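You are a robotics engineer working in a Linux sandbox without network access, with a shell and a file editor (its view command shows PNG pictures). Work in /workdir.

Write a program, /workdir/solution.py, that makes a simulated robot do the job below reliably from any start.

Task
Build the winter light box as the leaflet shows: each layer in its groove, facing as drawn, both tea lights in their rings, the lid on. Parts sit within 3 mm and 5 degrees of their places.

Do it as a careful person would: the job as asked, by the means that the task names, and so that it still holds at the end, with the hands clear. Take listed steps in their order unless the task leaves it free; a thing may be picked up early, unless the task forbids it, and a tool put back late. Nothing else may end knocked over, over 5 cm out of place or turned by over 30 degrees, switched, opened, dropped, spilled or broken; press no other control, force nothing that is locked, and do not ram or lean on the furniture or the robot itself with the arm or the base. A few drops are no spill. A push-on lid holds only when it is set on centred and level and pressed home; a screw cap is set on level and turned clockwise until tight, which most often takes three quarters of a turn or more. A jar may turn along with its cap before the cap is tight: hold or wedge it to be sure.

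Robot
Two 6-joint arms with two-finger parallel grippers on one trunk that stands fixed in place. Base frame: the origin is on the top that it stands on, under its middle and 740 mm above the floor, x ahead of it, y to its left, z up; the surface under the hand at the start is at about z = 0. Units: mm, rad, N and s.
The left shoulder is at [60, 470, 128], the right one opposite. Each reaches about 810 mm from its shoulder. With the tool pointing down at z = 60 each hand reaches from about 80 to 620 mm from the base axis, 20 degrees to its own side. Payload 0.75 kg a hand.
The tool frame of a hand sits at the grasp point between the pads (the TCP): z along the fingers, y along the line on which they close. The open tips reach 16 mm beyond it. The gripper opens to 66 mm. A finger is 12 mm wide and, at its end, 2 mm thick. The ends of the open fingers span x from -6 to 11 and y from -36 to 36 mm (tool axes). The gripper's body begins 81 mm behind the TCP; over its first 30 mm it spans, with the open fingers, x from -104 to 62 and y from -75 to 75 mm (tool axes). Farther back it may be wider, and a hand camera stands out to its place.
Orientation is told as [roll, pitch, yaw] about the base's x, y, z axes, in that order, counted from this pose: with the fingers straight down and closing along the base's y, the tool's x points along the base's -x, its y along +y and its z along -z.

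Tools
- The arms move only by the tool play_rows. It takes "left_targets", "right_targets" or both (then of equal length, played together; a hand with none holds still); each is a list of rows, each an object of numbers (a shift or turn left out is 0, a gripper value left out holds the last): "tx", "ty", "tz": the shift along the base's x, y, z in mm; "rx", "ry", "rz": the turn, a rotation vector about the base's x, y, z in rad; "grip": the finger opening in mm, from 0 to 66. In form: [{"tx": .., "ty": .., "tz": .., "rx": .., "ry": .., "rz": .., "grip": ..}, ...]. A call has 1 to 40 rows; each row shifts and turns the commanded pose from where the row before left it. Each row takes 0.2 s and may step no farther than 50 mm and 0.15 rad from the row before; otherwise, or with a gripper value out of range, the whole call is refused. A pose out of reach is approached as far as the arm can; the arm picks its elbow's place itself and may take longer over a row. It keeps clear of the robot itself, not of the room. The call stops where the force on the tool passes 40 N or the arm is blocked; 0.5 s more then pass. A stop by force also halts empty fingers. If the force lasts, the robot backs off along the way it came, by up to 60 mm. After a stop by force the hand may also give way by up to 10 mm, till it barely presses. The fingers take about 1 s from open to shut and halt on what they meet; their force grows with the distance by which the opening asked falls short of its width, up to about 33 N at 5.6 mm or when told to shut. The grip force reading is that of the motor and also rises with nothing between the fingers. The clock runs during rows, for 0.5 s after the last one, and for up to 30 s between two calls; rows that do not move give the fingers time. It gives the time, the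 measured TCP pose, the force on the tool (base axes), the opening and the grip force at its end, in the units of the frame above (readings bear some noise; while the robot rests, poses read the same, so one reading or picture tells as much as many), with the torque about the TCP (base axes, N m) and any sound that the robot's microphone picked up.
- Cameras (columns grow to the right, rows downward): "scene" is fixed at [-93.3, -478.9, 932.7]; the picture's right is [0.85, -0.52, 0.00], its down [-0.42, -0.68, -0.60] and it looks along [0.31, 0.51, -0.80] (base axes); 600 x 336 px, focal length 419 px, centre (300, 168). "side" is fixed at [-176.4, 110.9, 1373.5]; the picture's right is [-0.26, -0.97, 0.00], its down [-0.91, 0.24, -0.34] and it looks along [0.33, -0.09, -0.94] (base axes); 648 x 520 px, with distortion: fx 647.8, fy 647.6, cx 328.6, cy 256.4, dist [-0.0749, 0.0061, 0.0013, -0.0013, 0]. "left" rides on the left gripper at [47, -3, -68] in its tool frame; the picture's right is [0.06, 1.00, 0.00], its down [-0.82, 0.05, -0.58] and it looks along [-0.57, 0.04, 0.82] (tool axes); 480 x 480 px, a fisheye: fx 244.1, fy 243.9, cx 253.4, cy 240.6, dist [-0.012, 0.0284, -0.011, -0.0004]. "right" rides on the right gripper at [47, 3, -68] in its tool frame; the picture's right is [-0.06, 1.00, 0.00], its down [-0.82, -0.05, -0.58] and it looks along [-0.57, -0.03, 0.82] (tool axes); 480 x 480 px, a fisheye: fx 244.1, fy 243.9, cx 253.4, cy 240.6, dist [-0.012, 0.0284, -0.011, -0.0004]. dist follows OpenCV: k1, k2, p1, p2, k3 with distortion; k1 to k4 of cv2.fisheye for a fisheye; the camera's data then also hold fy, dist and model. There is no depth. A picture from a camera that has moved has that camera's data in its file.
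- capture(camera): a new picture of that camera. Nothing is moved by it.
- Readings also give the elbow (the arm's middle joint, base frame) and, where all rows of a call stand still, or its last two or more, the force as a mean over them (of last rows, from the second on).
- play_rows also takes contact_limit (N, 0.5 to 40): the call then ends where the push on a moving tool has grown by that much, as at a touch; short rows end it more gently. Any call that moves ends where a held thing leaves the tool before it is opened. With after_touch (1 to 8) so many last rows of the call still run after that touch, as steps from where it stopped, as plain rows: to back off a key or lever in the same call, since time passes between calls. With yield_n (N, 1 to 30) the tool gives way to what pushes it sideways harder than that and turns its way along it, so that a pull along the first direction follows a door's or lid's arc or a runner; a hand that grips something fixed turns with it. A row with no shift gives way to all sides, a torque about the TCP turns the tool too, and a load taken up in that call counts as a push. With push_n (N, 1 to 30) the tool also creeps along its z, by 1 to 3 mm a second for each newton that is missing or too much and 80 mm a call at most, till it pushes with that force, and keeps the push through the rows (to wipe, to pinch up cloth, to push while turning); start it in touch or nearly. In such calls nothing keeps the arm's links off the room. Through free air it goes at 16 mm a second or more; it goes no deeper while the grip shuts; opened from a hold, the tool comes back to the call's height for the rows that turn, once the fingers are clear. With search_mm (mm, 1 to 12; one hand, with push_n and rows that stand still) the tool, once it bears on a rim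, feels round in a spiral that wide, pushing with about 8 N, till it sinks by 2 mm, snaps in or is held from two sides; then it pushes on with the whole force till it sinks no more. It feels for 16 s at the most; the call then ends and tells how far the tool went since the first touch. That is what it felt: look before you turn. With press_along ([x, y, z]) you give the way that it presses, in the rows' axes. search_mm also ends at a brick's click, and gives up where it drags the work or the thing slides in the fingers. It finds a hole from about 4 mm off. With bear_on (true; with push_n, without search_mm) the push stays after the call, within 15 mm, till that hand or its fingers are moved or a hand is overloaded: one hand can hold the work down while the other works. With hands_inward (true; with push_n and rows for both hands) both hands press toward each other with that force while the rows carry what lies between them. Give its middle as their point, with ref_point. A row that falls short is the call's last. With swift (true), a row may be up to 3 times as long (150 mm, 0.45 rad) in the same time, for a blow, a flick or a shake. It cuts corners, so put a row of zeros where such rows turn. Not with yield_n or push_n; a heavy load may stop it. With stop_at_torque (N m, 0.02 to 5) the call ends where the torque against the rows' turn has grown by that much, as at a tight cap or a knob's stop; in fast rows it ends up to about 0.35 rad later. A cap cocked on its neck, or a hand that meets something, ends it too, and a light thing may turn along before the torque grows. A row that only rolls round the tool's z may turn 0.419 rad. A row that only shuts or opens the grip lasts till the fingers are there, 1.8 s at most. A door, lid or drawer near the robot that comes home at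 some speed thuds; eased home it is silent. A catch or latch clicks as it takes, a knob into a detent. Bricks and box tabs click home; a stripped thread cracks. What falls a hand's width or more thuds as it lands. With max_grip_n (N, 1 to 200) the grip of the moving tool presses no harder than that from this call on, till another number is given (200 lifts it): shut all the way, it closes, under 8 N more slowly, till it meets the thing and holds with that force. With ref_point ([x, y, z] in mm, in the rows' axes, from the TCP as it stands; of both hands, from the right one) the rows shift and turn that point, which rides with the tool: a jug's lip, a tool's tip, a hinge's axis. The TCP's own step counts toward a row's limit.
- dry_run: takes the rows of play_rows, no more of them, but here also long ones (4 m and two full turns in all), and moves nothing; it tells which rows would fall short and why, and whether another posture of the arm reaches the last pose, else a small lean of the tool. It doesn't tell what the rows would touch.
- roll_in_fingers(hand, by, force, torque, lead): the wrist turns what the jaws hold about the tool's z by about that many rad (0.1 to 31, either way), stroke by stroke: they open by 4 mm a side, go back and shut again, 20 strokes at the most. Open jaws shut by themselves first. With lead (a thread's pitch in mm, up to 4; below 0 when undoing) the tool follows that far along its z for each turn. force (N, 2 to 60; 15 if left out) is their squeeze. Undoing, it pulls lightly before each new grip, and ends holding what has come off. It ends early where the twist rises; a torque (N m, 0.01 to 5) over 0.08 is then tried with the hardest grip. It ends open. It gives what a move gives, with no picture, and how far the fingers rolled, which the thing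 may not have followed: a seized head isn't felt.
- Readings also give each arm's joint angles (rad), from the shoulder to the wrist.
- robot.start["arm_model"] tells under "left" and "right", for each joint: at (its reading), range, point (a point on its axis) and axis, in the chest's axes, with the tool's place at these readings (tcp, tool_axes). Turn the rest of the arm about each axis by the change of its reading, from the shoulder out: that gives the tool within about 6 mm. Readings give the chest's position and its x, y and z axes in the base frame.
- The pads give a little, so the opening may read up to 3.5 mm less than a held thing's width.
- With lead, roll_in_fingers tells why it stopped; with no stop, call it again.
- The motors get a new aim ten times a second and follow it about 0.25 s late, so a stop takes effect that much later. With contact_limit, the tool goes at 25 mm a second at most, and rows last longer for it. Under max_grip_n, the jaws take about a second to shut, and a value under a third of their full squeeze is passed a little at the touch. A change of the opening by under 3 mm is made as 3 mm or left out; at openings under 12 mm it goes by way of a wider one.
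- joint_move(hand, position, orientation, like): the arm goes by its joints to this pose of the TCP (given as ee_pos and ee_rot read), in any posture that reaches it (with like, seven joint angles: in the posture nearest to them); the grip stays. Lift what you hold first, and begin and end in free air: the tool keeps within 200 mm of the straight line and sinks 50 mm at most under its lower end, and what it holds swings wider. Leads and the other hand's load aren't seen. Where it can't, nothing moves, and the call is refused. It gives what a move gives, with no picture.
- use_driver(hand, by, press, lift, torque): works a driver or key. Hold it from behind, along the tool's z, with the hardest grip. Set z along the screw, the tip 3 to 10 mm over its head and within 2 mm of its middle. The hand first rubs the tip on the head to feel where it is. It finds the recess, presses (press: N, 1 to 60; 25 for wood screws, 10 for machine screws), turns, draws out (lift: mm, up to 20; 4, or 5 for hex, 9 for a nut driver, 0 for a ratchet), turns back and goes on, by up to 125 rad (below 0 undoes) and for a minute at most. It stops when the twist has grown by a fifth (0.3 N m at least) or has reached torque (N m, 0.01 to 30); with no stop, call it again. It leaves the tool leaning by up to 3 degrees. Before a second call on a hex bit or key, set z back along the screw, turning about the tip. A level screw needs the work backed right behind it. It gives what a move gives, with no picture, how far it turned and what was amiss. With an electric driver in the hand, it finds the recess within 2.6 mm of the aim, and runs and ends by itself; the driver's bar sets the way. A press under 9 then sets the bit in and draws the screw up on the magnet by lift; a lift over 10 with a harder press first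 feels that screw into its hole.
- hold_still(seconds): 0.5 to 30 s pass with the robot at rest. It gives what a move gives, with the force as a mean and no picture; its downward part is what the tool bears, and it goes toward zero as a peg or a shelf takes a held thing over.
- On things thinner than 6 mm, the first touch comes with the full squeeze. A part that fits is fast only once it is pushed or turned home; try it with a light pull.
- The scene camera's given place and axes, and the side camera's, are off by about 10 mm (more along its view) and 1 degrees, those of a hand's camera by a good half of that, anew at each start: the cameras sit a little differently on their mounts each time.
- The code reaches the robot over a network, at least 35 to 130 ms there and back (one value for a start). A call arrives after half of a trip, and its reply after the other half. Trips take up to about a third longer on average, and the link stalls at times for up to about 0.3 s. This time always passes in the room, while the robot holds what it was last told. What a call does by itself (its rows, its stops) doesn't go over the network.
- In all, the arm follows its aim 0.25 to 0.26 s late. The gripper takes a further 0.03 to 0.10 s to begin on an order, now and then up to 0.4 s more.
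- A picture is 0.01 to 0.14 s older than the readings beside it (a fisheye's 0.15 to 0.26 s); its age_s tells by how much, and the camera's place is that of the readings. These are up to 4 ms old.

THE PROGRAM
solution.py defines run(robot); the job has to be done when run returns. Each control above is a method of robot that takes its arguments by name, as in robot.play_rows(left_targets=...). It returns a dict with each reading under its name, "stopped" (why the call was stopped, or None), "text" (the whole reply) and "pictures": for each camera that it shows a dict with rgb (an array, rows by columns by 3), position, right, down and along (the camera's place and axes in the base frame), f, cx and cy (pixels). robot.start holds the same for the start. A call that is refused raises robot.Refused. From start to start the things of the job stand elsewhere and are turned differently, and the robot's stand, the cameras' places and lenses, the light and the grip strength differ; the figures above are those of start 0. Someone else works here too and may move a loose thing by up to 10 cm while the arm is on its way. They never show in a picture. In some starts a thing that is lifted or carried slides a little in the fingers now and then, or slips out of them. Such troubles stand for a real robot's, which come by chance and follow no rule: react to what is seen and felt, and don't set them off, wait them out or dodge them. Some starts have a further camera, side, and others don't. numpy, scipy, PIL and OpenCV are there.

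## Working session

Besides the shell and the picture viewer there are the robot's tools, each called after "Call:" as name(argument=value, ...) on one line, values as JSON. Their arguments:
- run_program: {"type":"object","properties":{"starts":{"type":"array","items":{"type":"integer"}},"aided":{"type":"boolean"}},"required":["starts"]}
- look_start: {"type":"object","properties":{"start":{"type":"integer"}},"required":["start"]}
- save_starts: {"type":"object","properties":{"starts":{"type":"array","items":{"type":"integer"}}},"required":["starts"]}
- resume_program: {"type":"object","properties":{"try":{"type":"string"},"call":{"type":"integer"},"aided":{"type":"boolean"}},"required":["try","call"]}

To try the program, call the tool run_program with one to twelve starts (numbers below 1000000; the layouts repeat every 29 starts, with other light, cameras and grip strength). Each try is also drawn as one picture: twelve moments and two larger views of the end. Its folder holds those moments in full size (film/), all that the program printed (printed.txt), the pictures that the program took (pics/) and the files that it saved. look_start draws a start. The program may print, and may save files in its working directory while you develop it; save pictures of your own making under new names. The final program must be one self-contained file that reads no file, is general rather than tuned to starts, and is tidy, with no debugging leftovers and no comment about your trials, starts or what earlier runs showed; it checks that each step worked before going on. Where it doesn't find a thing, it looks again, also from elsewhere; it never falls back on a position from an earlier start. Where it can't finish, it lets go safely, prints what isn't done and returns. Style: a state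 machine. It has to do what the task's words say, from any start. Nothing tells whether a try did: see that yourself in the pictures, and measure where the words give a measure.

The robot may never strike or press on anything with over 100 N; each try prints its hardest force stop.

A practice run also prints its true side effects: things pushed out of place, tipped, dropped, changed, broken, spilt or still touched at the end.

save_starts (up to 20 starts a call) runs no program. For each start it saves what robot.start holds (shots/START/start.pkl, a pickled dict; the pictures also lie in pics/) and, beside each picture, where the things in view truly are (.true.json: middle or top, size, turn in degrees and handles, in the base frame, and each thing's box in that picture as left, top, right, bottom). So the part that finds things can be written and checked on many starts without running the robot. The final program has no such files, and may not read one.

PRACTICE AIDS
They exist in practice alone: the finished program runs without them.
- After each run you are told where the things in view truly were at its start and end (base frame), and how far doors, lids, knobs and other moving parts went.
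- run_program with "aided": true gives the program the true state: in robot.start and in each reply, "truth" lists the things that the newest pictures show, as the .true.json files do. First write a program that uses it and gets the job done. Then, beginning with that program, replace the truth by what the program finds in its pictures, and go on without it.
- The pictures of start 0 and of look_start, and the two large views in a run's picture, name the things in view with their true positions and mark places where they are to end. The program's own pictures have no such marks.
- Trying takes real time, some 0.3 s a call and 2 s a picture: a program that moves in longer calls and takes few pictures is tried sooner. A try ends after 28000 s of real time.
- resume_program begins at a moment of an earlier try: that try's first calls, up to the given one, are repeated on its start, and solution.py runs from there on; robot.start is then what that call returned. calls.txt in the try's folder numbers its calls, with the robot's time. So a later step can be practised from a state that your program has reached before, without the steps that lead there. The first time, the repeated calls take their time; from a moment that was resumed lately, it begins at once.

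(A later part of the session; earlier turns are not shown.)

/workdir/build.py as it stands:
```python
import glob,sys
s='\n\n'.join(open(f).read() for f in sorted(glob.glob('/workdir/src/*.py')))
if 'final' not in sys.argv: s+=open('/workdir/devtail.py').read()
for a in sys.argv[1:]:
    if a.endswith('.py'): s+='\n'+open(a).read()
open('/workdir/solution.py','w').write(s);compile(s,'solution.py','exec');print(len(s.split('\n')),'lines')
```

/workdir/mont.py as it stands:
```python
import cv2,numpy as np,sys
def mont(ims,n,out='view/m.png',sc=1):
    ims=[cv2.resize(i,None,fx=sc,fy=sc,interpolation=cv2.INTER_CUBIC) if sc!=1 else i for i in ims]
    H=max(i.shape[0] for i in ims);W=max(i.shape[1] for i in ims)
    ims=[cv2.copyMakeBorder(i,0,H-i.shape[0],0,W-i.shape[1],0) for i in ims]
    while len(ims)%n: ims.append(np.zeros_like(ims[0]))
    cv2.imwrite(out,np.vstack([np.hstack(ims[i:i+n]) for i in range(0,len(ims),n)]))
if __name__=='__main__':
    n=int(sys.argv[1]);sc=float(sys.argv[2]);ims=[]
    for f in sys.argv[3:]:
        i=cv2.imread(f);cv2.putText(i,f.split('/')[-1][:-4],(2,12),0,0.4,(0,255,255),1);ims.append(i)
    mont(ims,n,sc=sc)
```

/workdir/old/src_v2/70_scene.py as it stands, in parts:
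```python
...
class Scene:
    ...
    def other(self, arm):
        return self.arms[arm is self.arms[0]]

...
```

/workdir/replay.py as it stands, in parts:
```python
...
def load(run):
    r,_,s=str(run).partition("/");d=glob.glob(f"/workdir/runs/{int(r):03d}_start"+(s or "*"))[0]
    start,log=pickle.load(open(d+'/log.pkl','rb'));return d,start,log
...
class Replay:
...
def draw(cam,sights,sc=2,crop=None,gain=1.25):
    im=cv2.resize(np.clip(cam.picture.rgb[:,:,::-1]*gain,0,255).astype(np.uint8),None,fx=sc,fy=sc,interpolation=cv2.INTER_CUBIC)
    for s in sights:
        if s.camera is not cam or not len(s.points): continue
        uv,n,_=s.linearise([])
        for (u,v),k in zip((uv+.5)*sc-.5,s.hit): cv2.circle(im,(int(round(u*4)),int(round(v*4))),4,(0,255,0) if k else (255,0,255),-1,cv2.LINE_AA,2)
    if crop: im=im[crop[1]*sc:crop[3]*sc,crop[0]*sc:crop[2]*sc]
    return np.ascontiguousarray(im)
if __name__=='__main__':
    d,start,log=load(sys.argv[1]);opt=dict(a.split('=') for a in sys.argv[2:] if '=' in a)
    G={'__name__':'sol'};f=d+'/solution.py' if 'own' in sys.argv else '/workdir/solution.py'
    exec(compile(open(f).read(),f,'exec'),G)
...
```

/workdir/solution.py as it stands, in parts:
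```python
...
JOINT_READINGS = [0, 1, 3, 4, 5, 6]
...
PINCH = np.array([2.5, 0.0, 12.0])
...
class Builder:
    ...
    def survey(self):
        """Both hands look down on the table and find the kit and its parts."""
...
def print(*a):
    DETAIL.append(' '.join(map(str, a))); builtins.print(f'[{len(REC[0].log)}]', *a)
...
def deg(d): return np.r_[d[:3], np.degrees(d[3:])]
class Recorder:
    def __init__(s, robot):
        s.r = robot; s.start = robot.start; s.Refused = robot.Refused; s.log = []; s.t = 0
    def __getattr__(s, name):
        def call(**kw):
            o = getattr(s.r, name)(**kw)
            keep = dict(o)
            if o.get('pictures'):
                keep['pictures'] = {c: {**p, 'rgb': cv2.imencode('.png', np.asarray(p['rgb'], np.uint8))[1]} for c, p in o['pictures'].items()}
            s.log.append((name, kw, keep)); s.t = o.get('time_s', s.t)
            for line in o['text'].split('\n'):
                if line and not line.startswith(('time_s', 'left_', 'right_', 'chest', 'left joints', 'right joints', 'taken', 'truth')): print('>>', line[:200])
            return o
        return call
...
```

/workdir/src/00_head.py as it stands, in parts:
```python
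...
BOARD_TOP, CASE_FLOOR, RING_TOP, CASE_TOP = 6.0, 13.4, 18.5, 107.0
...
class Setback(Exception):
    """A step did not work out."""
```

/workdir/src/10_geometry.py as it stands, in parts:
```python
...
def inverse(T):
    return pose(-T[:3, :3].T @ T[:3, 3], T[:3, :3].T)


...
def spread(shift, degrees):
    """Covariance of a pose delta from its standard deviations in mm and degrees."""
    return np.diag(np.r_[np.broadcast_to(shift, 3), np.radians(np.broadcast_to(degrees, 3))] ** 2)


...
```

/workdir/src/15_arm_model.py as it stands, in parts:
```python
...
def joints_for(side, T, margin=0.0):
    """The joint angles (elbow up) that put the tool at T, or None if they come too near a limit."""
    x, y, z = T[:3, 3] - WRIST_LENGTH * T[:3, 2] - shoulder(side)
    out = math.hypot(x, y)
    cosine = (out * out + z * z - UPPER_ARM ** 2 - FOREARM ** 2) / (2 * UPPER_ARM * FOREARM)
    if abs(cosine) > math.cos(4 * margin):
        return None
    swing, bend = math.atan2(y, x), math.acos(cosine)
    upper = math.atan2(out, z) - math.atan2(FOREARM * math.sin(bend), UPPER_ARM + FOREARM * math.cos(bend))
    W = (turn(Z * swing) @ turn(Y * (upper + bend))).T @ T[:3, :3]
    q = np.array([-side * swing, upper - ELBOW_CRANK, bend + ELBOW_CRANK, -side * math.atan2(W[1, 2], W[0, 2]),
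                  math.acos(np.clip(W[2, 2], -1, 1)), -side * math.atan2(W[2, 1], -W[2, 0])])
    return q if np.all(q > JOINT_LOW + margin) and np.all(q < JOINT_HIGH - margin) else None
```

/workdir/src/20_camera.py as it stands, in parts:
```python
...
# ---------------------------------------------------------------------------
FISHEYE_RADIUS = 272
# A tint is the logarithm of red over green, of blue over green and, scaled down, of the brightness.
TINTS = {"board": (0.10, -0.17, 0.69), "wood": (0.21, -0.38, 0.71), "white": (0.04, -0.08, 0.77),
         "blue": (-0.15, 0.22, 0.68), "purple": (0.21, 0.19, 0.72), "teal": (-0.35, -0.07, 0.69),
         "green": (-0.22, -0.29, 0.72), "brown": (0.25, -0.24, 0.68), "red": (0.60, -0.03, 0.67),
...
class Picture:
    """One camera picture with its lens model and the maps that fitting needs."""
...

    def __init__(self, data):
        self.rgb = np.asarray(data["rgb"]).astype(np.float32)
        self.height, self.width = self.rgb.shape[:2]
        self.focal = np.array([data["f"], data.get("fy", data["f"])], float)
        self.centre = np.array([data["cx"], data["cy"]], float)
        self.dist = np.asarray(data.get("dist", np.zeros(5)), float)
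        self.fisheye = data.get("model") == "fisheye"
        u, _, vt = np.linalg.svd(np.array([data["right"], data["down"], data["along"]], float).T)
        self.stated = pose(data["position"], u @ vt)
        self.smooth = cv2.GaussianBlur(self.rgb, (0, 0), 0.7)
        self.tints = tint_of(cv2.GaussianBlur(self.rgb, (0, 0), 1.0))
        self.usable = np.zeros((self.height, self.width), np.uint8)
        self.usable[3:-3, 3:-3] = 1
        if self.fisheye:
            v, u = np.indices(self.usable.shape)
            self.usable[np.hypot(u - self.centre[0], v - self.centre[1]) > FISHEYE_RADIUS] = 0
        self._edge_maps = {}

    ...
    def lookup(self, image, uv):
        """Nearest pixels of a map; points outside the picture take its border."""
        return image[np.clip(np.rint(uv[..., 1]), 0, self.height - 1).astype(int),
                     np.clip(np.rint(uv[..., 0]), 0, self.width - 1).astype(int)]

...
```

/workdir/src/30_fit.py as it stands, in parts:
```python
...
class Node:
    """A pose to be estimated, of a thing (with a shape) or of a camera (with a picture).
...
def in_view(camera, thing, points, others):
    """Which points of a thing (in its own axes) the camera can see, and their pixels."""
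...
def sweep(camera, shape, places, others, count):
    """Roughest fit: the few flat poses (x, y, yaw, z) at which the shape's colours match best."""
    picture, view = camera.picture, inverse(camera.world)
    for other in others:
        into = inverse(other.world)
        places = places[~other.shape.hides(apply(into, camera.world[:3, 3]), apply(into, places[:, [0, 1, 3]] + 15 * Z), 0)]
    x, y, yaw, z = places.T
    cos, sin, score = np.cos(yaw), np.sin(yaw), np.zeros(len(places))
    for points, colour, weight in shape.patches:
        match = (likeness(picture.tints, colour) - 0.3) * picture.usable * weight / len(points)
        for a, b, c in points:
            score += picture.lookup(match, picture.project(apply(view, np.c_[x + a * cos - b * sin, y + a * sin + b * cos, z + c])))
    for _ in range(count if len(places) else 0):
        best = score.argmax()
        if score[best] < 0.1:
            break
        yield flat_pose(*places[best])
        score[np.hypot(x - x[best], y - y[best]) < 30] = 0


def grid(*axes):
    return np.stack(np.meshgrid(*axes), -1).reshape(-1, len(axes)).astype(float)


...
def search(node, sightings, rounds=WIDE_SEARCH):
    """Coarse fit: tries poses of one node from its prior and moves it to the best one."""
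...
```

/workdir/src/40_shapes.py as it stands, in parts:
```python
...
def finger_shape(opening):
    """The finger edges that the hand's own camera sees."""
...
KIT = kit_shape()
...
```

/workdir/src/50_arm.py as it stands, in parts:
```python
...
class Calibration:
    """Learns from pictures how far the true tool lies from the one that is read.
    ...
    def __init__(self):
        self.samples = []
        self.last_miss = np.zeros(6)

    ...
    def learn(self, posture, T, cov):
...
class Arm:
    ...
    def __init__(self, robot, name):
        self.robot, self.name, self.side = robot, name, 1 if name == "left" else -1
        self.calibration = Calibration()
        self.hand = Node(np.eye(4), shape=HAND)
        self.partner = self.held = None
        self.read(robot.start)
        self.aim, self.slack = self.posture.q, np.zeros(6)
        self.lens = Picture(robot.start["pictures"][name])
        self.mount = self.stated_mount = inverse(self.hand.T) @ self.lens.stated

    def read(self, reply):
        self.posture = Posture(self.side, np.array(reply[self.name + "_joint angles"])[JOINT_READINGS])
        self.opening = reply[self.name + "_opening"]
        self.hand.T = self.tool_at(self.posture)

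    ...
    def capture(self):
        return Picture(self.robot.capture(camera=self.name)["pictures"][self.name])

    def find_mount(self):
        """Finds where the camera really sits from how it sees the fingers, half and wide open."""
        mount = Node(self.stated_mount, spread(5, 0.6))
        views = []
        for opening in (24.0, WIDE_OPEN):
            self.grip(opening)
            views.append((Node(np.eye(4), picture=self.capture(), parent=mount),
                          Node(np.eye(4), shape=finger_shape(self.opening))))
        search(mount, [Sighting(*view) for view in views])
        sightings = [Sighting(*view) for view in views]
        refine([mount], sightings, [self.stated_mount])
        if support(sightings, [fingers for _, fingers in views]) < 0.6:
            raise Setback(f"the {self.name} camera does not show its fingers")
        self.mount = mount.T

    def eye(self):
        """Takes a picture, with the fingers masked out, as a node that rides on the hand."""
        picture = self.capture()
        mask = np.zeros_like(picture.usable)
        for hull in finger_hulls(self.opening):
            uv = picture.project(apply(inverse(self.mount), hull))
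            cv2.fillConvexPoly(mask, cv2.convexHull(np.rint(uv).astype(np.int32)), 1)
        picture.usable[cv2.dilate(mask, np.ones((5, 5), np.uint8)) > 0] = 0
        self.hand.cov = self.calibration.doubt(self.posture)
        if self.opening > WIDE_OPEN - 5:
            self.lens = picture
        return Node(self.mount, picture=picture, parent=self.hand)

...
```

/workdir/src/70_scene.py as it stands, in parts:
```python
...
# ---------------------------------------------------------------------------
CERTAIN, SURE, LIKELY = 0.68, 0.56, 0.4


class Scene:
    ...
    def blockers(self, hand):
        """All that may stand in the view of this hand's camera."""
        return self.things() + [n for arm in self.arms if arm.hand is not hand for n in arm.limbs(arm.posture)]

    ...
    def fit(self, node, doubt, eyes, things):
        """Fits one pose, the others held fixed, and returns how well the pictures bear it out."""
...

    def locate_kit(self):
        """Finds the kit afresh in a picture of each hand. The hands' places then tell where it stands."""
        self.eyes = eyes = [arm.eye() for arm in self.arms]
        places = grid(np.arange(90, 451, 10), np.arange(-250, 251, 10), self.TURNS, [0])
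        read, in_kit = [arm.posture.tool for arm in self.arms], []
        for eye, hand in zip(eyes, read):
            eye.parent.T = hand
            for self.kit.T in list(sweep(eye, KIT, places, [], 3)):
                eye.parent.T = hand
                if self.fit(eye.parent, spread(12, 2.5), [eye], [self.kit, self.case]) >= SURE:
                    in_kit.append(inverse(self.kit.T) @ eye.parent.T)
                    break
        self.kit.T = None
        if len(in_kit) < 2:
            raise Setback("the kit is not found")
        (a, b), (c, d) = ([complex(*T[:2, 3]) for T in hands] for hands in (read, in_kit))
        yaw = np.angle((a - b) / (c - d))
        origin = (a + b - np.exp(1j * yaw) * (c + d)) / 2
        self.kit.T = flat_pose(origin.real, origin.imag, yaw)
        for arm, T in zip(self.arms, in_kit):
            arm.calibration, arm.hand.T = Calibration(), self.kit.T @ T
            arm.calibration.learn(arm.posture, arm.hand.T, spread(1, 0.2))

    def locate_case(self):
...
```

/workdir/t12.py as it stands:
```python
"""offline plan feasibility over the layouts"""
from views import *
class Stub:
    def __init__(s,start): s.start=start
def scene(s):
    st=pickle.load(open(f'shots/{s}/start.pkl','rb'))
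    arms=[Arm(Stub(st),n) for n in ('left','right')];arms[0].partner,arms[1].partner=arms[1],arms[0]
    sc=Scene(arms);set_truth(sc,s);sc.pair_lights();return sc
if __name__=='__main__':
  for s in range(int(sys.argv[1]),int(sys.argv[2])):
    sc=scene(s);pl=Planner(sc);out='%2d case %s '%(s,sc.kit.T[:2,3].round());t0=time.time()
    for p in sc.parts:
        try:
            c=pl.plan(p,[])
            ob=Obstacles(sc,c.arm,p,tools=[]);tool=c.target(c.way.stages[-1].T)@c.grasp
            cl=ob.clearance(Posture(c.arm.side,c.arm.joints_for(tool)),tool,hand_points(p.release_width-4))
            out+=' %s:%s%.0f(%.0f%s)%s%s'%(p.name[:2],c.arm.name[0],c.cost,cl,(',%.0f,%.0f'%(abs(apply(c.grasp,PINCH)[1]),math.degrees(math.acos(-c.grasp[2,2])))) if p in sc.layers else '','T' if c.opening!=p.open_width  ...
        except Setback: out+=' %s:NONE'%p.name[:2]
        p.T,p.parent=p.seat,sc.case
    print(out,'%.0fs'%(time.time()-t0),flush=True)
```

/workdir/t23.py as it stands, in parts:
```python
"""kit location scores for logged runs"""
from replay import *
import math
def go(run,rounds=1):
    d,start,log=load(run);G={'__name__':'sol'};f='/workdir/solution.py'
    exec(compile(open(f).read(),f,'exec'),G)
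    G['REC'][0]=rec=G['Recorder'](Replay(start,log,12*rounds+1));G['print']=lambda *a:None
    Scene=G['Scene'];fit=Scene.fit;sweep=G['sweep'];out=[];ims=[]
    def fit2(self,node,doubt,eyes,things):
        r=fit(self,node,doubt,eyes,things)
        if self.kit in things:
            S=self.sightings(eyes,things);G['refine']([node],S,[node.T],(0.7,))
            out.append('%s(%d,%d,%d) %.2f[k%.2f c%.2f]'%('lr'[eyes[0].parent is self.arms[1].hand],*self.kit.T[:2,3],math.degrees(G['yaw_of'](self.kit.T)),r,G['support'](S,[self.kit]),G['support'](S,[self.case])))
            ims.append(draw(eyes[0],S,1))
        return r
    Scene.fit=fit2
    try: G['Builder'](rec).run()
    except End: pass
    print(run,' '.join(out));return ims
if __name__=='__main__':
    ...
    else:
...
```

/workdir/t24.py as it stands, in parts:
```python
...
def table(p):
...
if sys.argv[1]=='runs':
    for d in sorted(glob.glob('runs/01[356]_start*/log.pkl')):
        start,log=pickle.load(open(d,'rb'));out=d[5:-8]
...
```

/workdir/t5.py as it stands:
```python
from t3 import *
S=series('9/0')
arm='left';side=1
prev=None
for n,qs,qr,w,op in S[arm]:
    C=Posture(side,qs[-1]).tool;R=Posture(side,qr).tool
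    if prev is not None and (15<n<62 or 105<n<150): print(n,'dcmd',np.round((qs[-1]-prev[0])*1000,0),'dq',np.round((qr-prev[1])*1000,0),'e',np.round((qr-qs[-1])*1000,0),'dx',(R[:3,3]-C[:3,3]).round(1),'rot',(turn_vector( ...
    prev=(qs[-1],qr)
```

```bash
cd /workdir && python - <<'E'
def sub(f,a,b,n=1):
    s=open('src/'+f).read();assert s.count(a)>=1,(f,a);open('src/'+f,'w').write(s.replace(a,b) if n==0 else s.replace(a,b,n))
sub('20_camera.py','''    def __init__(self, data):
        self.rgb = np.asarray(data["rgb"]).astype(np.float32)''','''    def __init__(self, data, gains):
        self.rgb = (np.asarray(data["rgb"]) * gains).astype(np.float32)''')
sub('20_camera.py','''FISHEYE_RADIUS = 272
''','''FISHEYE_RADIUS = 272
# Each camera's gains are set so that the table, and later the board, shows in this colour.
TABLE_RGB, BOARD_RGB = (162, 148, 124), (101, 89.5, 73.5)
''')
sub('50_arm.py','''        self.lens = Picture(robot.start["pictures"][name])''','''        self.gains = np.ones(3)
        self.lens = Picture(robot.start["pictures"][name], self.gains)''')
sub('50_arm.py','''["pictures"][self.name])

''','''["pictures"][self.name], self.gains)

    def balance(self, seen, colour):
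        """Sets the camera's gains so that what was seen in one colour will show in the other."""
        self.gains = np.clip(self.gains * colour / (seen + 1e-3), 0.2, 8)

''')
sub('50_arm.py','''        """Finds where the camera really sits from how it sees the fingers, half and wide open."""''','''        """Finds where the camera really sits from how it sees the fingers, half and wide open, over the table."""''')
sub('50_arm.py','''            views.append((Node(np.eye(4), picture=self.capture(), parent=mount),
                          Node(np.eye(4), shape=finger_shape(self.opening))))
''','''            picture = self.capture()
            self.balance(np.percentile(picture.smooth[:180][picture.usable[:180] > 0], 80, axis=0), TABLE_RGB)
            views.append((Node(np.eye(4), picture=picture, parent=mount), Node(np.eye(4), shape=finger_shape(self.opening))))
''')
sub('70_scene.py','''        for arm, T in zip(self.arms, in_kit):
            arm.calibration, arm.hand.T = Calibration(), self.kit.T @ T
            arm.calibration.learn(arm.posture, arm.hand.T, spread(1, 0.2))
''','''        for arm, eye, T in zip(self.arms, eyes, in_kit):
            arm.calibration, arm.hand.T = Calibration(), self.kit.T @ T
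            arm.calibration.learn(arm.posture, arm.hand.T, spread(1, 0.2))
            keep, uv = in_view(eye, self.kit, BARE_BOARD, self.blockers(arm.hand))
            if keep.sum() > 20:
                arm.balance(np.median(eye.picture.lookup(eye.picture.smooth, uv[keep]), 0), BOARD_RGB)
''')
sub('70_scene.py','''CERTAIN, SURE, LIKELY = 0.68, 0.56, 0.4
''','''CERTAIN, SURE, LIKELY = 0.68, 0.56, 0.4
BARE_BOARD = grid((-95, -40, 125, 178), range(-300, 301, 20), [BOARD_TOP + 0.1])
''')
sub('15_arm_model.py','math.cos(4 * margin)','math.cos(7 * margin)')
E
python build.py; cat casemove.py | head -30; python casemove.py 16/48 16/53 16/49; python t23.py 16/45 1; python t23.py 2>&1 | grep -v DIVERGED | cut -c1-120
```

```text
1788 lines
"""casemove.py RUN/START : calls at which the true case/board/parts moved (aided runs), with state"""
import sys,re
from replay import *
for run in sys.argv[1:]:
    d,start,log=load(run)
    st=[(int(m.group(2)),m.group(1)) for m in re.finditer(r'== (.*) call (\d+)',open(d+'/detail.txt').read())]
    last={}
    for i,(n,k,o) in enumerate(log,1):
        for t in o.get('truth',[]):
            if t['name'] in('grooved case','beige project board','light box leaflet'):
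                v=np.r_[t['centre'],t['yaw']];p=last.setdefault(t['name'],v)
                if np.abs(v-p).max()>2.5:
                    print(run,i,[s for c,s in st if c<i][-1],t['name'].split()[-1],p,'->',v);last[t['name']]=v
16/48 158 insert purple layer case [275.  30.  57. -90.] -> [275.  27.  57. -90.]
16/48 253 insert green layer case [275.  27.  57. -90.] -> [273.  24.  57. -89.]
16/48 338 insert brown layer case [273.  24.  57. -89.] -> [272.  20.  57. -89.]
16/48 469 insert lid case [272.  20.  57. -89.] -> [270.  15.  57. -89.]
16/53 250 insert teal layer case [225. -20.  57. -90.] -> [224. -23.  57. -89.]
16/53 345 insert brown layer case [224. -23.  57. -89.] -> [221. -23.  57. -89.]
16/53 472 insert lid case [221. -23.  57. -89.] -> [219. -26.  57. -88.]
16/49 120 insert blue layer case [225. -20.  57. -90.] -> [224. -23.  57. -90.]
16/49 184 insert purple layer case [224. -23.  57. -90.] -> [224. -26.  57. -90.]
16/49 239 insert teal layer case [224. -26.  57. -90.] -> [224. -29.  57. -90.]
16/49 287 insert green layer case [224. -29.  57. -90.] -> [223. -26.  57. -90.]
16/49 381 insert white layer case [223. -26.  57. -90.] -> [221. -29.  57. -89.]
16/49 484 insert lid case [221. -29.  57. -89.] -> [222. -26.  57. -88.]
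DIVERGED at 12 play_rows ['left_targets'] capture ['camera']
16/45 l(240,30,0) 0.85[k0.81 c0.91] r(210,30,0) 0.85[k0.80 c0.89]
013/1 l(200,60,0) 0.86[k0.81 c0.93] r(230,30,12) 0.39[k0.35 c0.44] r(200,20,6) 0.84[k0.78 c0.91]
013/11 l(330,-100,6) 0.84[k0.83 c0.86] r(280,-110,0) 0.81[k0.72 c0.91]
013/13 l(280,-70,0) 0.84[k0.77 c0.95] r(250,-60,0) 0.81[k0.71 c0.90]
013/2 l(200,-20,-12) 0.87[k0.82 c0.95] r(240,-40,6) 0.84[k0.82 c0.87]
013/21 l(300,70,0) 0.76[k0.65 c0.88] r(320,100,12) 0.49[k0.32 c0.61] r(330,70,24) 0.33[k0.27 c0.41] r(320,130,-6) 0.44[k
013/3 l(150,-60,0) 0.88[k0.87 c0.90] r(160,-20,6) 0.83[k0.77 c0.89]
013/4 l(160,0,0) 0.83[k0.75 c0.89] r(180,-20,0) 0.86[k0.81 c0.91]
013/6 l(340,-20,0) 0.77[k0.65 c0.91] r(300,-30,0) 0.78[k0.66 c0.92]
013/7 l(260,60,0) 0.83[k0.76 c0.92] r(290,40,0) 0.79[k0.74 c0.83]
013/9 l(210,20,0) 0.84[k0.81 c0.89] r(230,50,0) 0.84[k0.77 c0.92]
015/10 l(220,-40,0) 0.86[k0.80 c0.92] r(230,-40,0) 0.84[k0.78 c0.89]
015/12 l(190,40,0) 0.82[k0.72 c0.90] r(200,40,12) 0.38[k0.26 c0.50] r(170,30,6) 0.81[k0.74 c0.86]
015/14 l(200,-20,0) 0.86[k0.80 c0.93] r(220,-20,0) 0.84[k0.79 c0.89]
015/15 l(120,-30,-6) 0.77[k0.67 c0.90] r(160,-20,0) 0.80[k0.74 c0.86]
015/25 l(240,-10,0) 0.84[k0.79 c0.90] r(210,-30,0) 0.81[k0.74 c0.87]
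015/28 l(290,20,-6) 0.76[k0.63 c0.93] r(330,20,-12) 0.63[k0.47 c0.84]
015/8 l(260,-60,0) 0.85[k0.80 c0.92] r(300,-70,0) 0.81[k0.74 c0.90]
015/9 l(210,20,0) 0.84[k0.81 c0.88] r(230,50,0) 0.83[k0.77 c0.89]
016/45 l(240,30,0) 0.85[k0.81 c0.91] r(210,30,0) 0.85[k0.80 c0.89]
016/46 l(200,-10,0) 0.84[k0.78 c0.93] r(230,-30,0) 0.84[k0.80 c0.89]
016/47 l(280,-50,0) 0.84[k0.78 c0.89] r(270,-80,0) 0.80[k0.72 c0.88]
016/48 l(280,30,0) 0.82[k0.75 c0.90] r(280,0,0) 0.83[k0.73 c0.95]
016/49 l(230,-10,-6) 0.86[k0.80 c0.91] r(210,0,-6) 0.85[k0.81 c0.88]
016/51 l(230,-10,0) 0.87[k0.81 c0.94] r(210,-20,0) 0.84[k0.81 c0.88]
016/52 l(330,-40,0) 0.79[k0.67 c0.92] r(310,-30,0) 0.78[k0.70 c0.87]
016/53 l(220,-30,0) 0.87[k0.80 c0.93] r(220,-20,0) 0.83[k0.77 c0.89]
016/55 l(260,-70,0) 0.81[k0.74 c0.88] r(270,-60,0) 0.81[k0.72 c0.90]
016/56 l(350,20,0) 0.75[k0.64 c0.91] r(330,-40,0) 0.79[k0.69 c0.92]
```

```bash
cd /workdir && (python t12.py 0 15 > /tmp/a.txt & python t12.py 15 29 > /tmp/b.txt; wait; cat /tmp/a.txt /tmp/b.txt) | sed -E 's/\([0-9]+,[0-9]+,[0-9]+\)//g'
```

```text
 0 case [225.  30.]  le:l9(8) ri:l6(9) bl:l7 pu:r10 te:l10 gr:r9 br:l10 wh:l9 re:r9 li:r5(10) 2s
 1 case [225.  30.]  le:l8(8) ri:l6(9) bl:l7 pu:r10 te:l10 gr:r9 br:l10 wh:l9 re:r9 li:r5(10) 2s
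 2 case [225. -20.]  le:l6(9) ri:l11(7) bl:l7 pu:r10 te:l10 gr:r10 br:l10 wh:l9 re:r10 li:r5(10) 2s
 3 case [175. -20.]  le:l6(9) ri:l6(8) bl:l6 pu:r10 te:l9 gr:r9 br:l9 wh:l9 re:r9 li:r5(10) 2s
 4 case [175.  30.]  le:l8(9) ri:l14(8) bl:l7 pu:r9 te:l9 gr:r9 br:l10 wh:l9 re:r12 li:r5(10) 2s
 5 case [275. -70.]  le:l7(24)R ri:r6(9) bl:l7 pu:r10 te:l10 gr:r10 br:l10 wh:l9 re:r10 li:r5(10) 4s
 6 case [325. -20.]  le:l6(24)R ri:r5(9) bl:l7 pu:r10 te:l10 gr:r10 br:l10 wh:l10 re:r10 li:r5(10) 5s
 7 case [275.  80.]  le:l7(8) ri:l5(9) bl:l7 pu:r10 te:l10 gr:r9 br:l10 wh:l10 re:r9 li:l5(10) 2s
 8 case [275. -70.]  le:l7(24)R ri:r9(8) bl:l7 pu:r10 te:l10 gr:r10 br:l10 wh:l9 re:r10 li:r5(10) 4s
 9 case [225.  30.]  le:l9(7) ri:r7(9) bl:l7 pu:r10 te:l10 gr:r9 br:l10 wh:l9 re:r9 li:r5(10) 2s
10 case [225. -20.]  le:l5(9) ri:l6(8) bl:l7 pu:r10 te:l10 gr:r10 br:l10 wh:l9 re:r10 li:r5(10) 3s
11 case [ 275. -120.]  le:l9(24)R ri:l9(24)R bl:l7 pu:r10 te:l10 gr:r10 br:l10 wh:l10 re:r10 li:r5(10) 6s
12 case [175.  30.]  le:l5(9) ri:l5(9) bl:l7 pu:r9 te:l9 gr:r9 br:l10 wh:l9 re:r12 li:r5(10) 3s
13 case [275. -70.]  le:r7(24)R ri:r6(9) bl:l7 pu:r10 te:l10 gr:r10 br:l10 wh:l9 re:r10 li:r5(10) 3s
14 case [225. -20.]  le:l5(9) ri:l6(8) bl:l7 pu:r10 te:l10 gr:r10 br:l10 wh:l9 re:r10 li:r5(10) 3s
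15 case [175. -20.]  le:l7(8) ri:l8(7) bl:l6 pu:r10 te:l9 gr:r9 br:l9 wh:l9 re:r9 li:r5(10) 2s
16 case [225.  30.]  le:l5(9) ri:l7(8) bl:l7 pu:r10 te:l10 gr:r9 br:l10 wh:l9 re:r9 li:r5(10) 2s
17 case [225. -20.]  le:l5(9) ri:l6(8) bl:l7 pu:r10 te:l10 gr:r10 br:l10 wh:l9 re:r10 li:r5(10) 2s
18 case [275. -70.]  le:l7(24)R ri:r8(7) bl:l7 pu:r10 te:l10 gr:r10 br:l10 wh:l9 re:r10 li:r5(10) 3s
19 case [275.  30.]  le:l5(9) ri:l6(9) bl:l7 pu:r10 te:l10 gr:r10 br:l10 wh:l10 re:r10 li:r6(10) 2s
20 case [225. -20.]  le:l5(9) ri:l7(7) bl:l7 pu:r10 te:l10 gr:r10 br:l10 wh:l9 re:r10 li:r5(10) 2s
21 case [325.  80.]  le:l5(9) ri:l5(9) bl:l7 pu:r10 te:l10 gr:r10 br:l10 wh:l10 re:r10 li:l6(9) 2s
22 case [225. -20.]  le:l6(9) ri:l7(8) bl:l7 pu:r10 te:l10 gr:r10 br:l10 wh:l9 re:r10 li:r5(10) 2s
23 case [325. -20.]  le:l6(24)R ri:l8(7) bl:l7 pu:r10 te:l10 gr:r10 br:l10 wh:l10 re:r10 li:r4(10) 4s
24 case [225. -20.]  le:l6(9) ri:l13(8) bl:l7 pu:r10 te:l10 gr:r10 br:l10 wh:l9 re:r10 li:r5(10) 2s
25 case [225. -20.]  le:l6(8) ri:l6(8) bl:l7 pu:r10 te:l10 gr:r10 br:l10 wh:l9 re:r10 li:r6(10) 2s
26 case [275. -70.]  le:l7(24)R ri:r7(8) bl:l7 pu:r10 te:l10 gr:r10 br:l10 wh:l9 re:r10 li:r5(10) 4s
27 case [325. -20.]  le:l6(24)R ri:l8(7) bl:l7 pu:r10 te:l10 gr:r10 br:l10 wh:l10 re:r10 li:r5(10) 5s
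28 case [325.  30.]  le:l5(9) ri:l7(8) bl:l7 pu:r10 te:l10 gr:r10 br:l10 wh:l10 re:r10 li:r5(10) 2s
```

```bash
cd /workdir && cat > t25.py <<'E'
from replay import *
import math
np.set_printoptions(precision=3,suppress=True,linewidth=200)
R=[];PS=(10,15,20,25,30,40,50,80)
for d in sorted(glob.glob('runs/01[356]_start*/log.pkl')):
    run=d.split('/')[1].replace('_start','/')
    if run=='016/45': continue
    d,start,log=load(run);G={'__name__':'sol'};exec(compile(open(d+'/solution.py').read(),'s','exec'),G)
    G['REC'][0]=rec=G['Recorder'](Replay(start,log,14));G['print']=lambda *a:None
    b=G['Builder'](rec);b.survey();sc=b.scene
    for k,e in enumerate(sc.eyes):
        P=e.picture;px=P.smooth[:180][P.usable[:180]>0]
        def samp(th,pts):
            keep,uv=G['in_view'](e,th,np.array(pts,float),sc.blockers(e.parent));return np.median(P.lookup(P.smooth,uv[keep]),0)
        whole=P.smooth[P.usable>0]
        R.append((k,samp(sc.kit,[(x,y,6.1) for x in (-95,-40,125,178) for y in range(-300,301,20)]).mean(),*np.percentile(px.mean(1),PS),*np.percentile(whole.mean(1),PS),px.mean(),whole.mean(),np.exp(np.log(px+5).mean())))
R=np.array(R);L=np.log(R[:,1:])
print('raw',L[:,0].std())
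for j,n in enumerate([f'top{p}' for p in PS]+[f'whole{p}' for p in PS]+['topmean','wholemean','topgeo'],1):
    d=L[:,0]-L[:,j];print(n,'%.1f'%np.exp(L[:,j].mean()),'std %.3f'%d.std(),'l-r %.2f'%(d[R[:,0]==0].mean()-d[R[:,0]==1].mean()))
E
python t25.py
```

```text
raw 0.08450357473944024
top10 57.9 std 0.190 l-r 0.24
top15 71.7 std 0.180 l-r 0.25
top20 81.2 std 0.169 l-r 0.27
top25 87.6 std 0.156 l-r 0.26
top30 92.8 std 0.149 l-r 0.25
top40 102.5 std 0.149 l-r 0.24
top50 113.7 std 0.159 l-r 0.26
top80 144.1 std 0.136 l-r 0.25
whole10 53.1 std 0.171 l-r 0.19
whole15 66.1 std 0.151 l-r 0.21
whole20 76.0 std 0.131 l-r 0.21
whole25 83.2 std 0.114 l-r 0.19
whole30 89.2 std 0.101 l-r 0.16
whole40 99.7 std 0.076 l-r 0.10
whole50 109.6 std 0.071 l-r 0.08
whole80 145.3 std 0.073 l-r 0.12
topmean 110.6 std 0.143 l-r 0.26
wholemean 109.2 std 0.070 l-r 0.09
topgeo 107.3 std 0.135 l-r 0.24
```

```bash
cd /workdir && python - <<'E'
s=open('t25.py').read()
a=s.index("        R.append");s=s[:a]+'''        R.append([samp(sc.kit,[(x,y,6.1) for x in (-95,-40,125,178) for y in range(-300,301,20)]),whole.mean(0),*np.percentile(whole,(50,60,70,80),axis=0)])
R=np.array(R);t=G['tint_of']
print('raw',t(R[:,0]).std(0)*100)
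for j,n in enumerate(['mean',50,60,70,80],1):
    ref=np.exp(np.log(R[:,j]).mean(0));x=t(R[:,0]*ref/R[:,j]);print(n,ref,x.std(0)*100,(x[0::2].mean(0)-x[1::2].mean(0))*100)
'''
open('t25.py','w').write(s)
E
python t25.py
```

```text
raw [3.02 2.17 1.12]
mean [124.74 110.09  92.6 ] [2.08 1.04 0.92] [2.42 0.83 1.24]
50 [128.02 111.57  92.18] [1.97 1.23 1.01] [1.39 1.31 1.17]
60 [139.2  122.8  102.37] [2.07 1.33 0.98] [2.03 1.82 1.13]
70 [152.74 135.15 114.17] [3.03 1.7  1.  ] [3.76 2.16 1.38]
80 [163.6  148.8  125.74] [1.87 1.02 1.  ] [0.4  0.43 1.64]
```

```bash
cd /workdir && sed -i 's/whole=P.smooth\[P.usable>0\]/whole=P.smooth.reshape(-1,3)/' t25.py && python t25.py
```

```text
raw [3.02 2.17 1.12]
mean [97.5  86.82 73.77] [1.78 1.09 1.01] [1.53 1.08 1.43]
50 [104.38  89.65  72.74] [1.9  1.87 1.32] [0.31 0.72 1.91]
60 [121.58 105.62  87.29] [1.95 1.47 1.05] [0.58 2.   1.3 ]
70 [137.14 121.29 101.34] [1.87 1.41 0.98] [1.05 2.02 1.14]
80 [154.73 138.5  117.94] [2.37 1.74 0.96] [2.4  2.37 1.38]
```

```bash
cd /workdir && python - <<'E'
def sub(f,a,b,n=1):
    s=open('src/'+f).read();assert s.count(a)>=1,(f,a);open('src/'+f,'w').write(s.replace(a,b) if n==0 else s.replace(a,b,n))
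sub('20_camera.py','''# Each camera's gains are set so that the table, and later the board, shows in this colour.
TABLE_RGB, BOARD_RGB = (162, 148, 124), (101, 89.5, 73.5)''','''# A camera's gains are set so that its picture's average, and then the board, shows in this colour.
AVERAGE_RGB, BOARD_RGB = (97.5, 87, 74), (101, 89.5, 73.5)''')
sub('50_arm.py','''self.balance(np.percentile(picture.smooth[:180][picture.usable[:180] > 0], 80, axis=0), TABLE_RGB)''','''self.balance(picture.rgb.mean((0, 1)), AVERAGE_RGB)''')
sub('50_arm.py',''' half and wide open, over the table."""''',''' half and wide open."""''')
sub('30_fit.py','''score[np.hypot(x - x[best], y - y[best]) < 30] = 0''','''score[np.hypot(x - x[best], y - y[best]) + np.abs(yaw - yaw[best]) * shape.points.max() / 2 < 30] = 0''')
sub('70_scene.py','''        places = grid(np.arange(90, 451, 10), np.arange(-250, 251, 10), self.TURNS, [0])
        read, in_kit = [arm.posture.tool for arm in self.arms], []
        for eye, hand in zip(eyes, read):
            eye.parent.T = hand
            for self.kit.T in list(sweep(eye, KIT, places, [], 3)):
                eye.parent.T = hand
                if self.fit(eye.parent, spread(12, 2.5), [eye], [self.kit, self.case]) >= SURE:
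                    in_kit.append(inverse(self.kit.T) @ eye.parent.T)
                    break
        self.kit.T = None
        if len(in_kit) < 2:
            raise Setback("the kit is not found")
''','''        read = [arm.posture.tool for arm in self.arms]
        in_kit = [self.hand_in_kit(eye, hand) for eye, hand in zip(eyes, read)]
''')
sub('70_scene.py','''    def locate_kit(self):''','''    def hand_in_kit(self, eye, read):
        """A hand's pose in the kit's frame, from its picture and its pose as it is read."""
        places = grid(np.arange(90, 451, 10), np.arange(-250, 251, 10), self.TURNS, [0])
        eye.parent.T, best, found = read, SURE, None
        for self.kit.T in list(sweep(eye, KIT, places, [], 10)):
            eye.parent.T = read
            share = self.fit(eye.parent, spread(12, 2.5), [eye], [self.kit, self.case])
            if share > best:
                best, found = share, inverse(self.kit.T) @ eye.parent.T
            if best >= CERTAIN:
                break
        self.kit.T = None
        if found is None:
            raise Setback("the kit is not found")
        return found

    def locate_kit(self):''')
E
python build.py; python t23.py 2>&1 | grep -v DIVERGED | cut -c1-150
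```

```text
1794 lines
013/1 l(200,60,0) 0.86[k0.80 c0.93] r(230,30,-6) 0.84[k0.78 c0.91]
013/11 l(330,-100,6) 0.84[k0.82 c0.86] r(280,-110,0) 0.81[k0.72 c0.91]
013/13 l(280,-70,0) 0.84[k0.77 c0.95] r(250,-60,0) 0.81[k0.71 c0.90]
013/2 l(200,-20,-12) 0.88[k0.82 c0.95] r(240,-40,6) 0.83[k0.82 c0.86]
013/21 l(300,70,0) 0.76[k0.67 c0.88] r(310,100,6) 0.75[k0.65 c0.85]
013/3 l(150,-60,0) 0.88[k0.87 c0.91] r(160,-20,6) 0.84[k0.77 c0.89]
013/4 l(160,0,0) 0.83[k0.74 c0.90] r(180,-20,0) 0.86[k0.81 c0.91]
013/6 l(340,-20,0) 0.77[k0.63 c0.90] r(300,-30,0) 0.78[k0.66 c0.91]
013/7 l(260,60,0) 0.83[k0.75 c0.92] r(290,40,0) 0.79[k0.74 c0.83]
013/9 l(210,20,0) 0.85[k0.80 c0.89] r(230,50,0) 0.84[k0.78 c0.91]
015/10 l(220,-40,0) 0.86[k0.79 c0.92] r(230,-40,0) 0.84[k0.79 c0.89]
015/12 l(190,40,0) 0.81[k0.72 c0.89] r(190,40,0) 0.80[k0.74 c0.86]
015/14 l(200,-20,0) 0.86[k0.80 c0.93] r(220,-20,0) 0.84[k0.79 c0.89]
015/15 l(120,-30,-6) 0.77[k0.68 c0.91] r(160,-30,0) 0.80[k0.74 c0.86]
015/25 l(240,-10,0) 0.84[k0.79 c0.91] r(210,-30,0) 0.81[k0.75 c0.87]
015/28 l(290,20,-6) 0.76[k0.63 c0.93] r(330,20,0) 0.80[k0.69 c0.94]
015/8 l(260,-60,0) 0.85[k0.80 c0.91] r(300,-70,0) 0.81[k0.74 c0.90]
015/9 l(210,20,0) 0.84[k0.81 c0.89] r(230,50,0) 0.83[k0.77 c0.89]
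016/45 l(240,30,0) 0.86[k0.80 c0.91] r(210,30,0) 0.85[k0.80 c0.89]
016/46 l(200,-10,0) 0.85[k0.78 c0.94] r(230,-30,0) 0.84[k0.80 c0.89]
016/47 l(280,-50,0) 0.84[k0.78 c0.89] r(270,-80,0) 0.80[k0.72 c0.88]
016/48 l(280,30,0) 0.82[k0.75 c0.90] r(280,0,0) 0.84[k0.73 c0.94]
016/49 l(230,-10,-6) 0.86[k0.79 c0.91] r(220,-20,0) 0.85[k0.81 c0.89]
016/51 l(230,-10,0) 0.87[k0.81 c0.94] r(210,-20,0) 0.84[k0.82 c0.87]
016/52 l(330,-40,0) 0.79[k0.67 c0.92] r(310,-30,0) 0.77[k0.69 c0.87]
016/53 l(220,-30,0) 0.87[k0.79 c0.94] r(220,-20,0) 0.83[k0.77 c0.89]
016/55 l(260,-100,0) 0.80[k0.74 c0.87] r(270,-60,0) 0.81[k0.72 c0.91]
016/56 l(350,20,0) 0.75[k0.63 c0.90] r(330,-40,0) 0.79[k0.70 c0.92]
```

```bash
cd /workdir && cat > slides.py <<'E'
import sys,glob,re
import numpy as np
for f in sorted(glob.glob(f'runs/{sys.argv[1]}_start*/detail.txt')):
    state='';out=[]
    for l in open(f):
        if l.startswith('=='): state=l[3:].split(' call')[0]
        m=re.search(r'look#(\d+).* p(\S+)/.* dp (.*)',l)
        if m and state.split()[0] in('grasp','carry','align','insert'):
            d=np.array(m.group(3).split(),float)
            if np.linalg.norm(d[:3])>4 or np.linalg.norm(d[3:])>4.5: out.append(f'   {state} #{m.group(1)} p{m.group(2)} {m.group(3)}')
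    print(f.split('/')[1]);out and print('\n'.join(out))
E
python slides.py '01[56]'
```

```text
015_start10
015_start12
015_start14
015_start15
015_start25
   grasp lid #438 p1.00 1.0 2.9 0.6 6.8 -2.5 0.1
015_start28
015_start8
015_start9
   carry purple layer #148 p0.92 -0.5 1.2 -4.1 -0.6 0.6 0.4
   carry teal layer #195 p0.89 0.1 -1.2 -4.5 0.7 -0.0 0.0
   carry white layer #356 p0.93 0.1 -1.0 -4.1 0.7 -0.2 -0.0
016_start45
016_start46
   grasp red layer #381 p0.68 -0.6 2.8 -3.0 1.6 0.3 -1.4
   carry red layer #389 p0.93 -0.2 -5.7 4.3 -3.4 0.5 0.3
016_start47
   carry brown layer #312 p0.90 0.1 -3.2 -3.6 -1.8 0.0 -0.0
   carry white layer #359 p0.81 0.1 -3.1 -3.3 -1.5 0.0 -0.1
016_start48
016_start49
   carry teal layer #214 p0.81 0.1 2.1 -3.9 3.3 -0.3 -0.0
016_start51
   grasp purple layer #147 p0.68 -0.4 7.2 0.4 2.2 0.1 -0.5
   carry purple layer #156 p0.91 -0.4 -6.0 1.4 -1.2 0.6 0.4
   grasp red layer #393 p0.75 -0.7 3.2 -2.5 1.2 0.4 -1.0
   carry red layer #396 p0.94 -0.3 -3.6 2.6 -1.0 0.4 0.5
016_start52
016_start53
   carry brown layer #324 p0.79 0.4 4.8 0.5 4.0 -0.5 0.0
   carry brown layer #329 p0.92 0.2 -5.5 -1.2 -4.2 -0.2 0.0
   carry white layer #370 p0.89 -0.0 3.2 -3.3 3.4 0.0 0.0
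   carry white layer #374 p0.87 0.3 -2.8 -5.9 -0.6 -0.3 0.1
   carry lid #461 p0.99 -0.0 0.0 -6.1 0.3 0.0 0.0
016_start55
   align lid #486 p0.88 0.2 0.2 -4.6 -0.7 -0.6 -2.7
016_start56
   carry right tea light #107 p0.78 0.2 -0.0 -4.7 -0.1 -0.3 -0.1
   carry purple layer #186 p0.92 -0.5 -5.5 -1.9 -1.6 0.7 0.4
   grasp red layer #407 p0.66 -0.4 4.1 -1.2 1.5 0.0 -0.7
   carry red layer #410 p0.91 -0.4 -4.0 2.5 -1.6 0.4 0.4
   carry lid #462 p0.96 0.1 -0.2 -4.9 -0.1 -0.2 1.6
```

```bash
cd /workdir && cat > slides2.py <<'E'
"""height of the held part under the hand, from the truth and the readings"""
import sys,re
from replay import *
from solution import Posture,JOINT_READINGS,apply,PINCH
for d in sorted(glob.glob(f'runs/{sys.argv[1]}_start*/log.pkl')):
    start,log=pickle.load(open(d,'rb'));txt=open(d[:-7]+'detail.txt').read()
    st=[(int(m.group(3)),m.group(1),m.group(2)) for m in re.finditer(r'== (\w+) (.*) call (\d+)',txt)]
    last=None;out={};held=None
    for i,(n,k,o) in enumerate(log,1):
        if 'left_ee_pos' in o: last=o
        s=[x for x in st if x[0]<i][-1]
        if n=='play_rows' and k.get('max_grip_n'): held='left' if 'left_targets' in k else 'right';key=(s[2],i);out[key]=[]
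        if s[1] in('release','check','approach'): held=None
        if n=='capture' and held and k['camera']==held:
            name={'lid':'case lid'}.get(s[2],s[2].split()[0]+' ') if 'tea' not in s[2].split() else 'tea light'
            if name=='red ': name='red oval'
            T=[t for t in o.get('truth',[]) if name in t['name']]
            if T:
                p=np.array(last[held+'_ee_pos']);t=min(T,key=lambda t:np.linalg.norm(np.array(t['centre'])-p))
                out[key].append((s[1][0],p[2]-t['centre'][2]))
    print(d.split('/')[1],end=': ')
    for (n,i),v in out.items():
        z=np.array([x[1] for x in v])
        if len(z) and z[:6].max()-z[0]>3: print('\n    ',n,i,' '.join('%s%.0f'%(a,b-z[0]) for a,b in v[:12]),'(%.0f)'%z[0],end='')
    print()
E
python slides2.py '01[56]'
```

```text
015_start10: 
015_start12: 
015_start14: 
015_start15: 
     left tea light 25 g0 c3 c3 a4 a3 i2 (10)
015_start25: 
015_start28: 
     right tea light 56 g0 c3 c3 a2 a3 i4 i3 (6)
015_start8: 
015_start9: 
     left tea light 26 g0 c4 c4 a4 i4 (3)
     purple layer 138 g0 c5 c4 a5 a4 i5 i5 i5 i6 i6 (52)
     red layer 392 g0 c6 c6 a5 i5 i6 i6 i7 i7 (52)
016_start45: 
016_start46: 
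     right tea light 63 g0 c8 c8 a7 i7 (-1)
016_start47: 
016_start48: 
016_start49: 
     teal layer 210 g0 c4 c3 a3 a4 i4 i4 i5 i5 i5 (49)
016_start51: 
016_start52: 
016_start53: 
     teal layer 226 g0 c5 c4 a5 i5 i5 i6 i6 i6 (54)
     white layer 366 g0 c8 c6 a7 i7 i7 i8 i8 i8 (54)
     lid 456 g0 c6 c6 a6 i6 i6 i6 i6 (19)
016_start55: 
     blue layer 123 g0 c5 c5 a4 i4 i4 i5 i5 i5 (54)
     purple layer 165 g0 c5 c4 a4 a4 i4 i4 i5 i4 i5 (54)
016_start56: 
     lid 457 g0 c3 c3 a3 a4 i3 i3 i3 i4 i4 (18)
```

```bash
cd /workdir && cat > inhand.py <<'E'
"""inhand.py RUN/START : pinch point in the part's frame at every look with a held part"""
from replay import *
import math
for run in sys.argv[1:]:
    d,start,log=load(run);G={'__name__':'sol'};exec(compile(open(d+'/solution.py').read(),'s','exec'),G)
    G['REC'][0]=G['Recorder'](Replay(start,log));G['print']=lambda *a:None
    out={};keep={}
    def hook(sc,n,part):
        if part is not None and part.parent is not sc.kit and part.parent is not sc.case and part.T is not None:
            p=G['apply'](G['inverse'](part.T),G['PINCH']);out.setdefault(part.name,[]).append((n,len(sc.eyes),p))
            if len(sc.eyes)==2 and part.name not in keep: keep[part.name]=[draw(e,[],2,(100,60,400,330)) for e in sc.eyes]
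    G['HOOK'][0]=hook
    try: G['Builder'](G['REC'][0]).run()
    except End: pass
    print(run)
    for k,v in out.items(): print('   %-16s'%k,v[0][0],' '.join('%s%.0f,%.0f'%('*'*(e==2),p[1],p[2]) for n,e,p in v[:9]))
    pickle.dump(keep,open('view/keep_%s.pkl'%run.replace('/','_'),'wb'))
E
(python inhand.py 16/53 16/55 > /tmp/a.txt & python inhand.py 15/9 16/56 > /tmp/b.txt; wait; cat /tmp/a.txt /tmp/b.txt); python - <<'E'
import pickle
from mont import mont
k=pickle.load(open('view/keep_16_53.pkl','rb'));mont(k['white layer']+k['blue layer'],2)
E
```

```text
16/53
   left tea light   28 -2,15 -2,16 *-2,15 *-2,15 *-2,15
   right tea light  60 -0,14 0,15 *0,15 *0,15 *0,15 -0,14 -0,14 *-0,14 *-0,14
   blue layer       122 13,41 13,41 *13,41 *13,41 *13,41 *13,41
   purple layer     170 -13,39 -13,39 *-14,41 *-14,41 *-14,41 *-14,41 *-14,41 *-14,41 *-14,41
   teal layer       228 14,41 14,41 *14,44 *14,45 *14,45 *14,45
   green layer      275 -13,43 -12,42 *-13,44 *-13,44 *-13,44 *-12,44
   brown layer      321 13,41 11,39 *13,42 *13,42 *13,42 *13,42 *13,42
   white layer      368 13,37 12,39 *14,46 *14,46 *14,47 *14,46
   red layer        412 -14,41 -14,41 *-14,43 *-14,43 *-14,43 *-14,43 *-14,43
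   lid              458 -1,25 -0,31 *-0,31 *-0,31 *-0,31 *-0,31 *-0,31 *-0,31
16/55
   left tea light   27 0,13 1,14 *1,14 *1,14 *1,14 -0,14 -0,14 *-0,14 *-0,14
   right tea light  95 -2,11 -2,11 *-1,11 *-1,11 *-1,11
   blue layer       125 15,39 14,41 *16,42 *16,42 *15,43 *15,43
   purple layer     167 -14,39 -14,41 *-15,45 *-15,45 *-15,45 *-15,46 *-15,46
   teal layer       212 14,41 15,40 *15,41 *15,41 *15,41 *15,41 *15,41
   green layer      259 -13,39 -13,39 *-14,41 *-13,40 *-13,40 *-13,40
   brown layer      302 14,42 13,42 *14,45 *14,45 *14,45 *14,45 *14,45
   white layer      352 12,38 12,38 *13,41 *13,41 *13,41 *13,41 *13,41 *13,41 *13,41
   red layer        404 -13,39 -13,39 *-13,41 *-14,40 *-14,40 *-13,41
   lid              451 -1,26 -1,26 *-1,26 *-1,26 *-1,26 *-1,26 *-1,26 *-1,26 *-1,26
DIVERGED at 280 play_rows ['right_targets'] play_rows ['left_targets']
15/9
   left tea light   28 0,12 -0,13 *0,12 *0,12 *0,13
   right tea light  59 -0,12 -0,12 *-0,12 *-0,12 *-0,12 *-0,11
   blue layer       94 16,39 16,39 *16,40 *16,39 *16,40 *16,40 *17,40
   purple layer     140 -14,39 -13,38 *-14,42 *-14,42 *-14,42 *-14,42 *-14,42
   teal layer       186 13,39 12,39 *14,43 *14,43 *14,43 *14,43
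   green layer      230 -13,40 -12,39 *-14,41 *-14,41 *-14,41 *-14,41
   brown layer      276 12,43 7,48
DIVERGED at 442 play_rows ['right_targets'] play_rows ['left_targets']
16/56
   left tea light   25 1,12 1,12 *0,12 *0,12 *1,12 1,11 1,11 *1,11 *1,11
   right tea light  104 -1,13 -1,18 *-1,18 *-1,18 *-1,18
   blue layer       136 13,39 13,39 *14,40 *14,40 *14,40 *14,40
   purple layer     178 -18,41 -18,42 *-14,43 *-14,44 *-14,43 *-14,43
   teal layer       221 13,39 13,38 *14,40 *14,40 *14,40 *14,40 *14,40
   green layer      266 -12,39 -12,38 *-13,40 *-13,40 *-13,40 *-13,40 *-13,40 *-13,40 *-13,40
   brown layer      318 14,39 13,38 *14,40 *14,40 *14,40 *14,40
   white layer      361 19,41 12,40 *12,41 *12,41 *12,41 *12,41
   red layer        407 -15,45 -12,42 *-12,42 *-12,42 *-12,42 *-12,42
```

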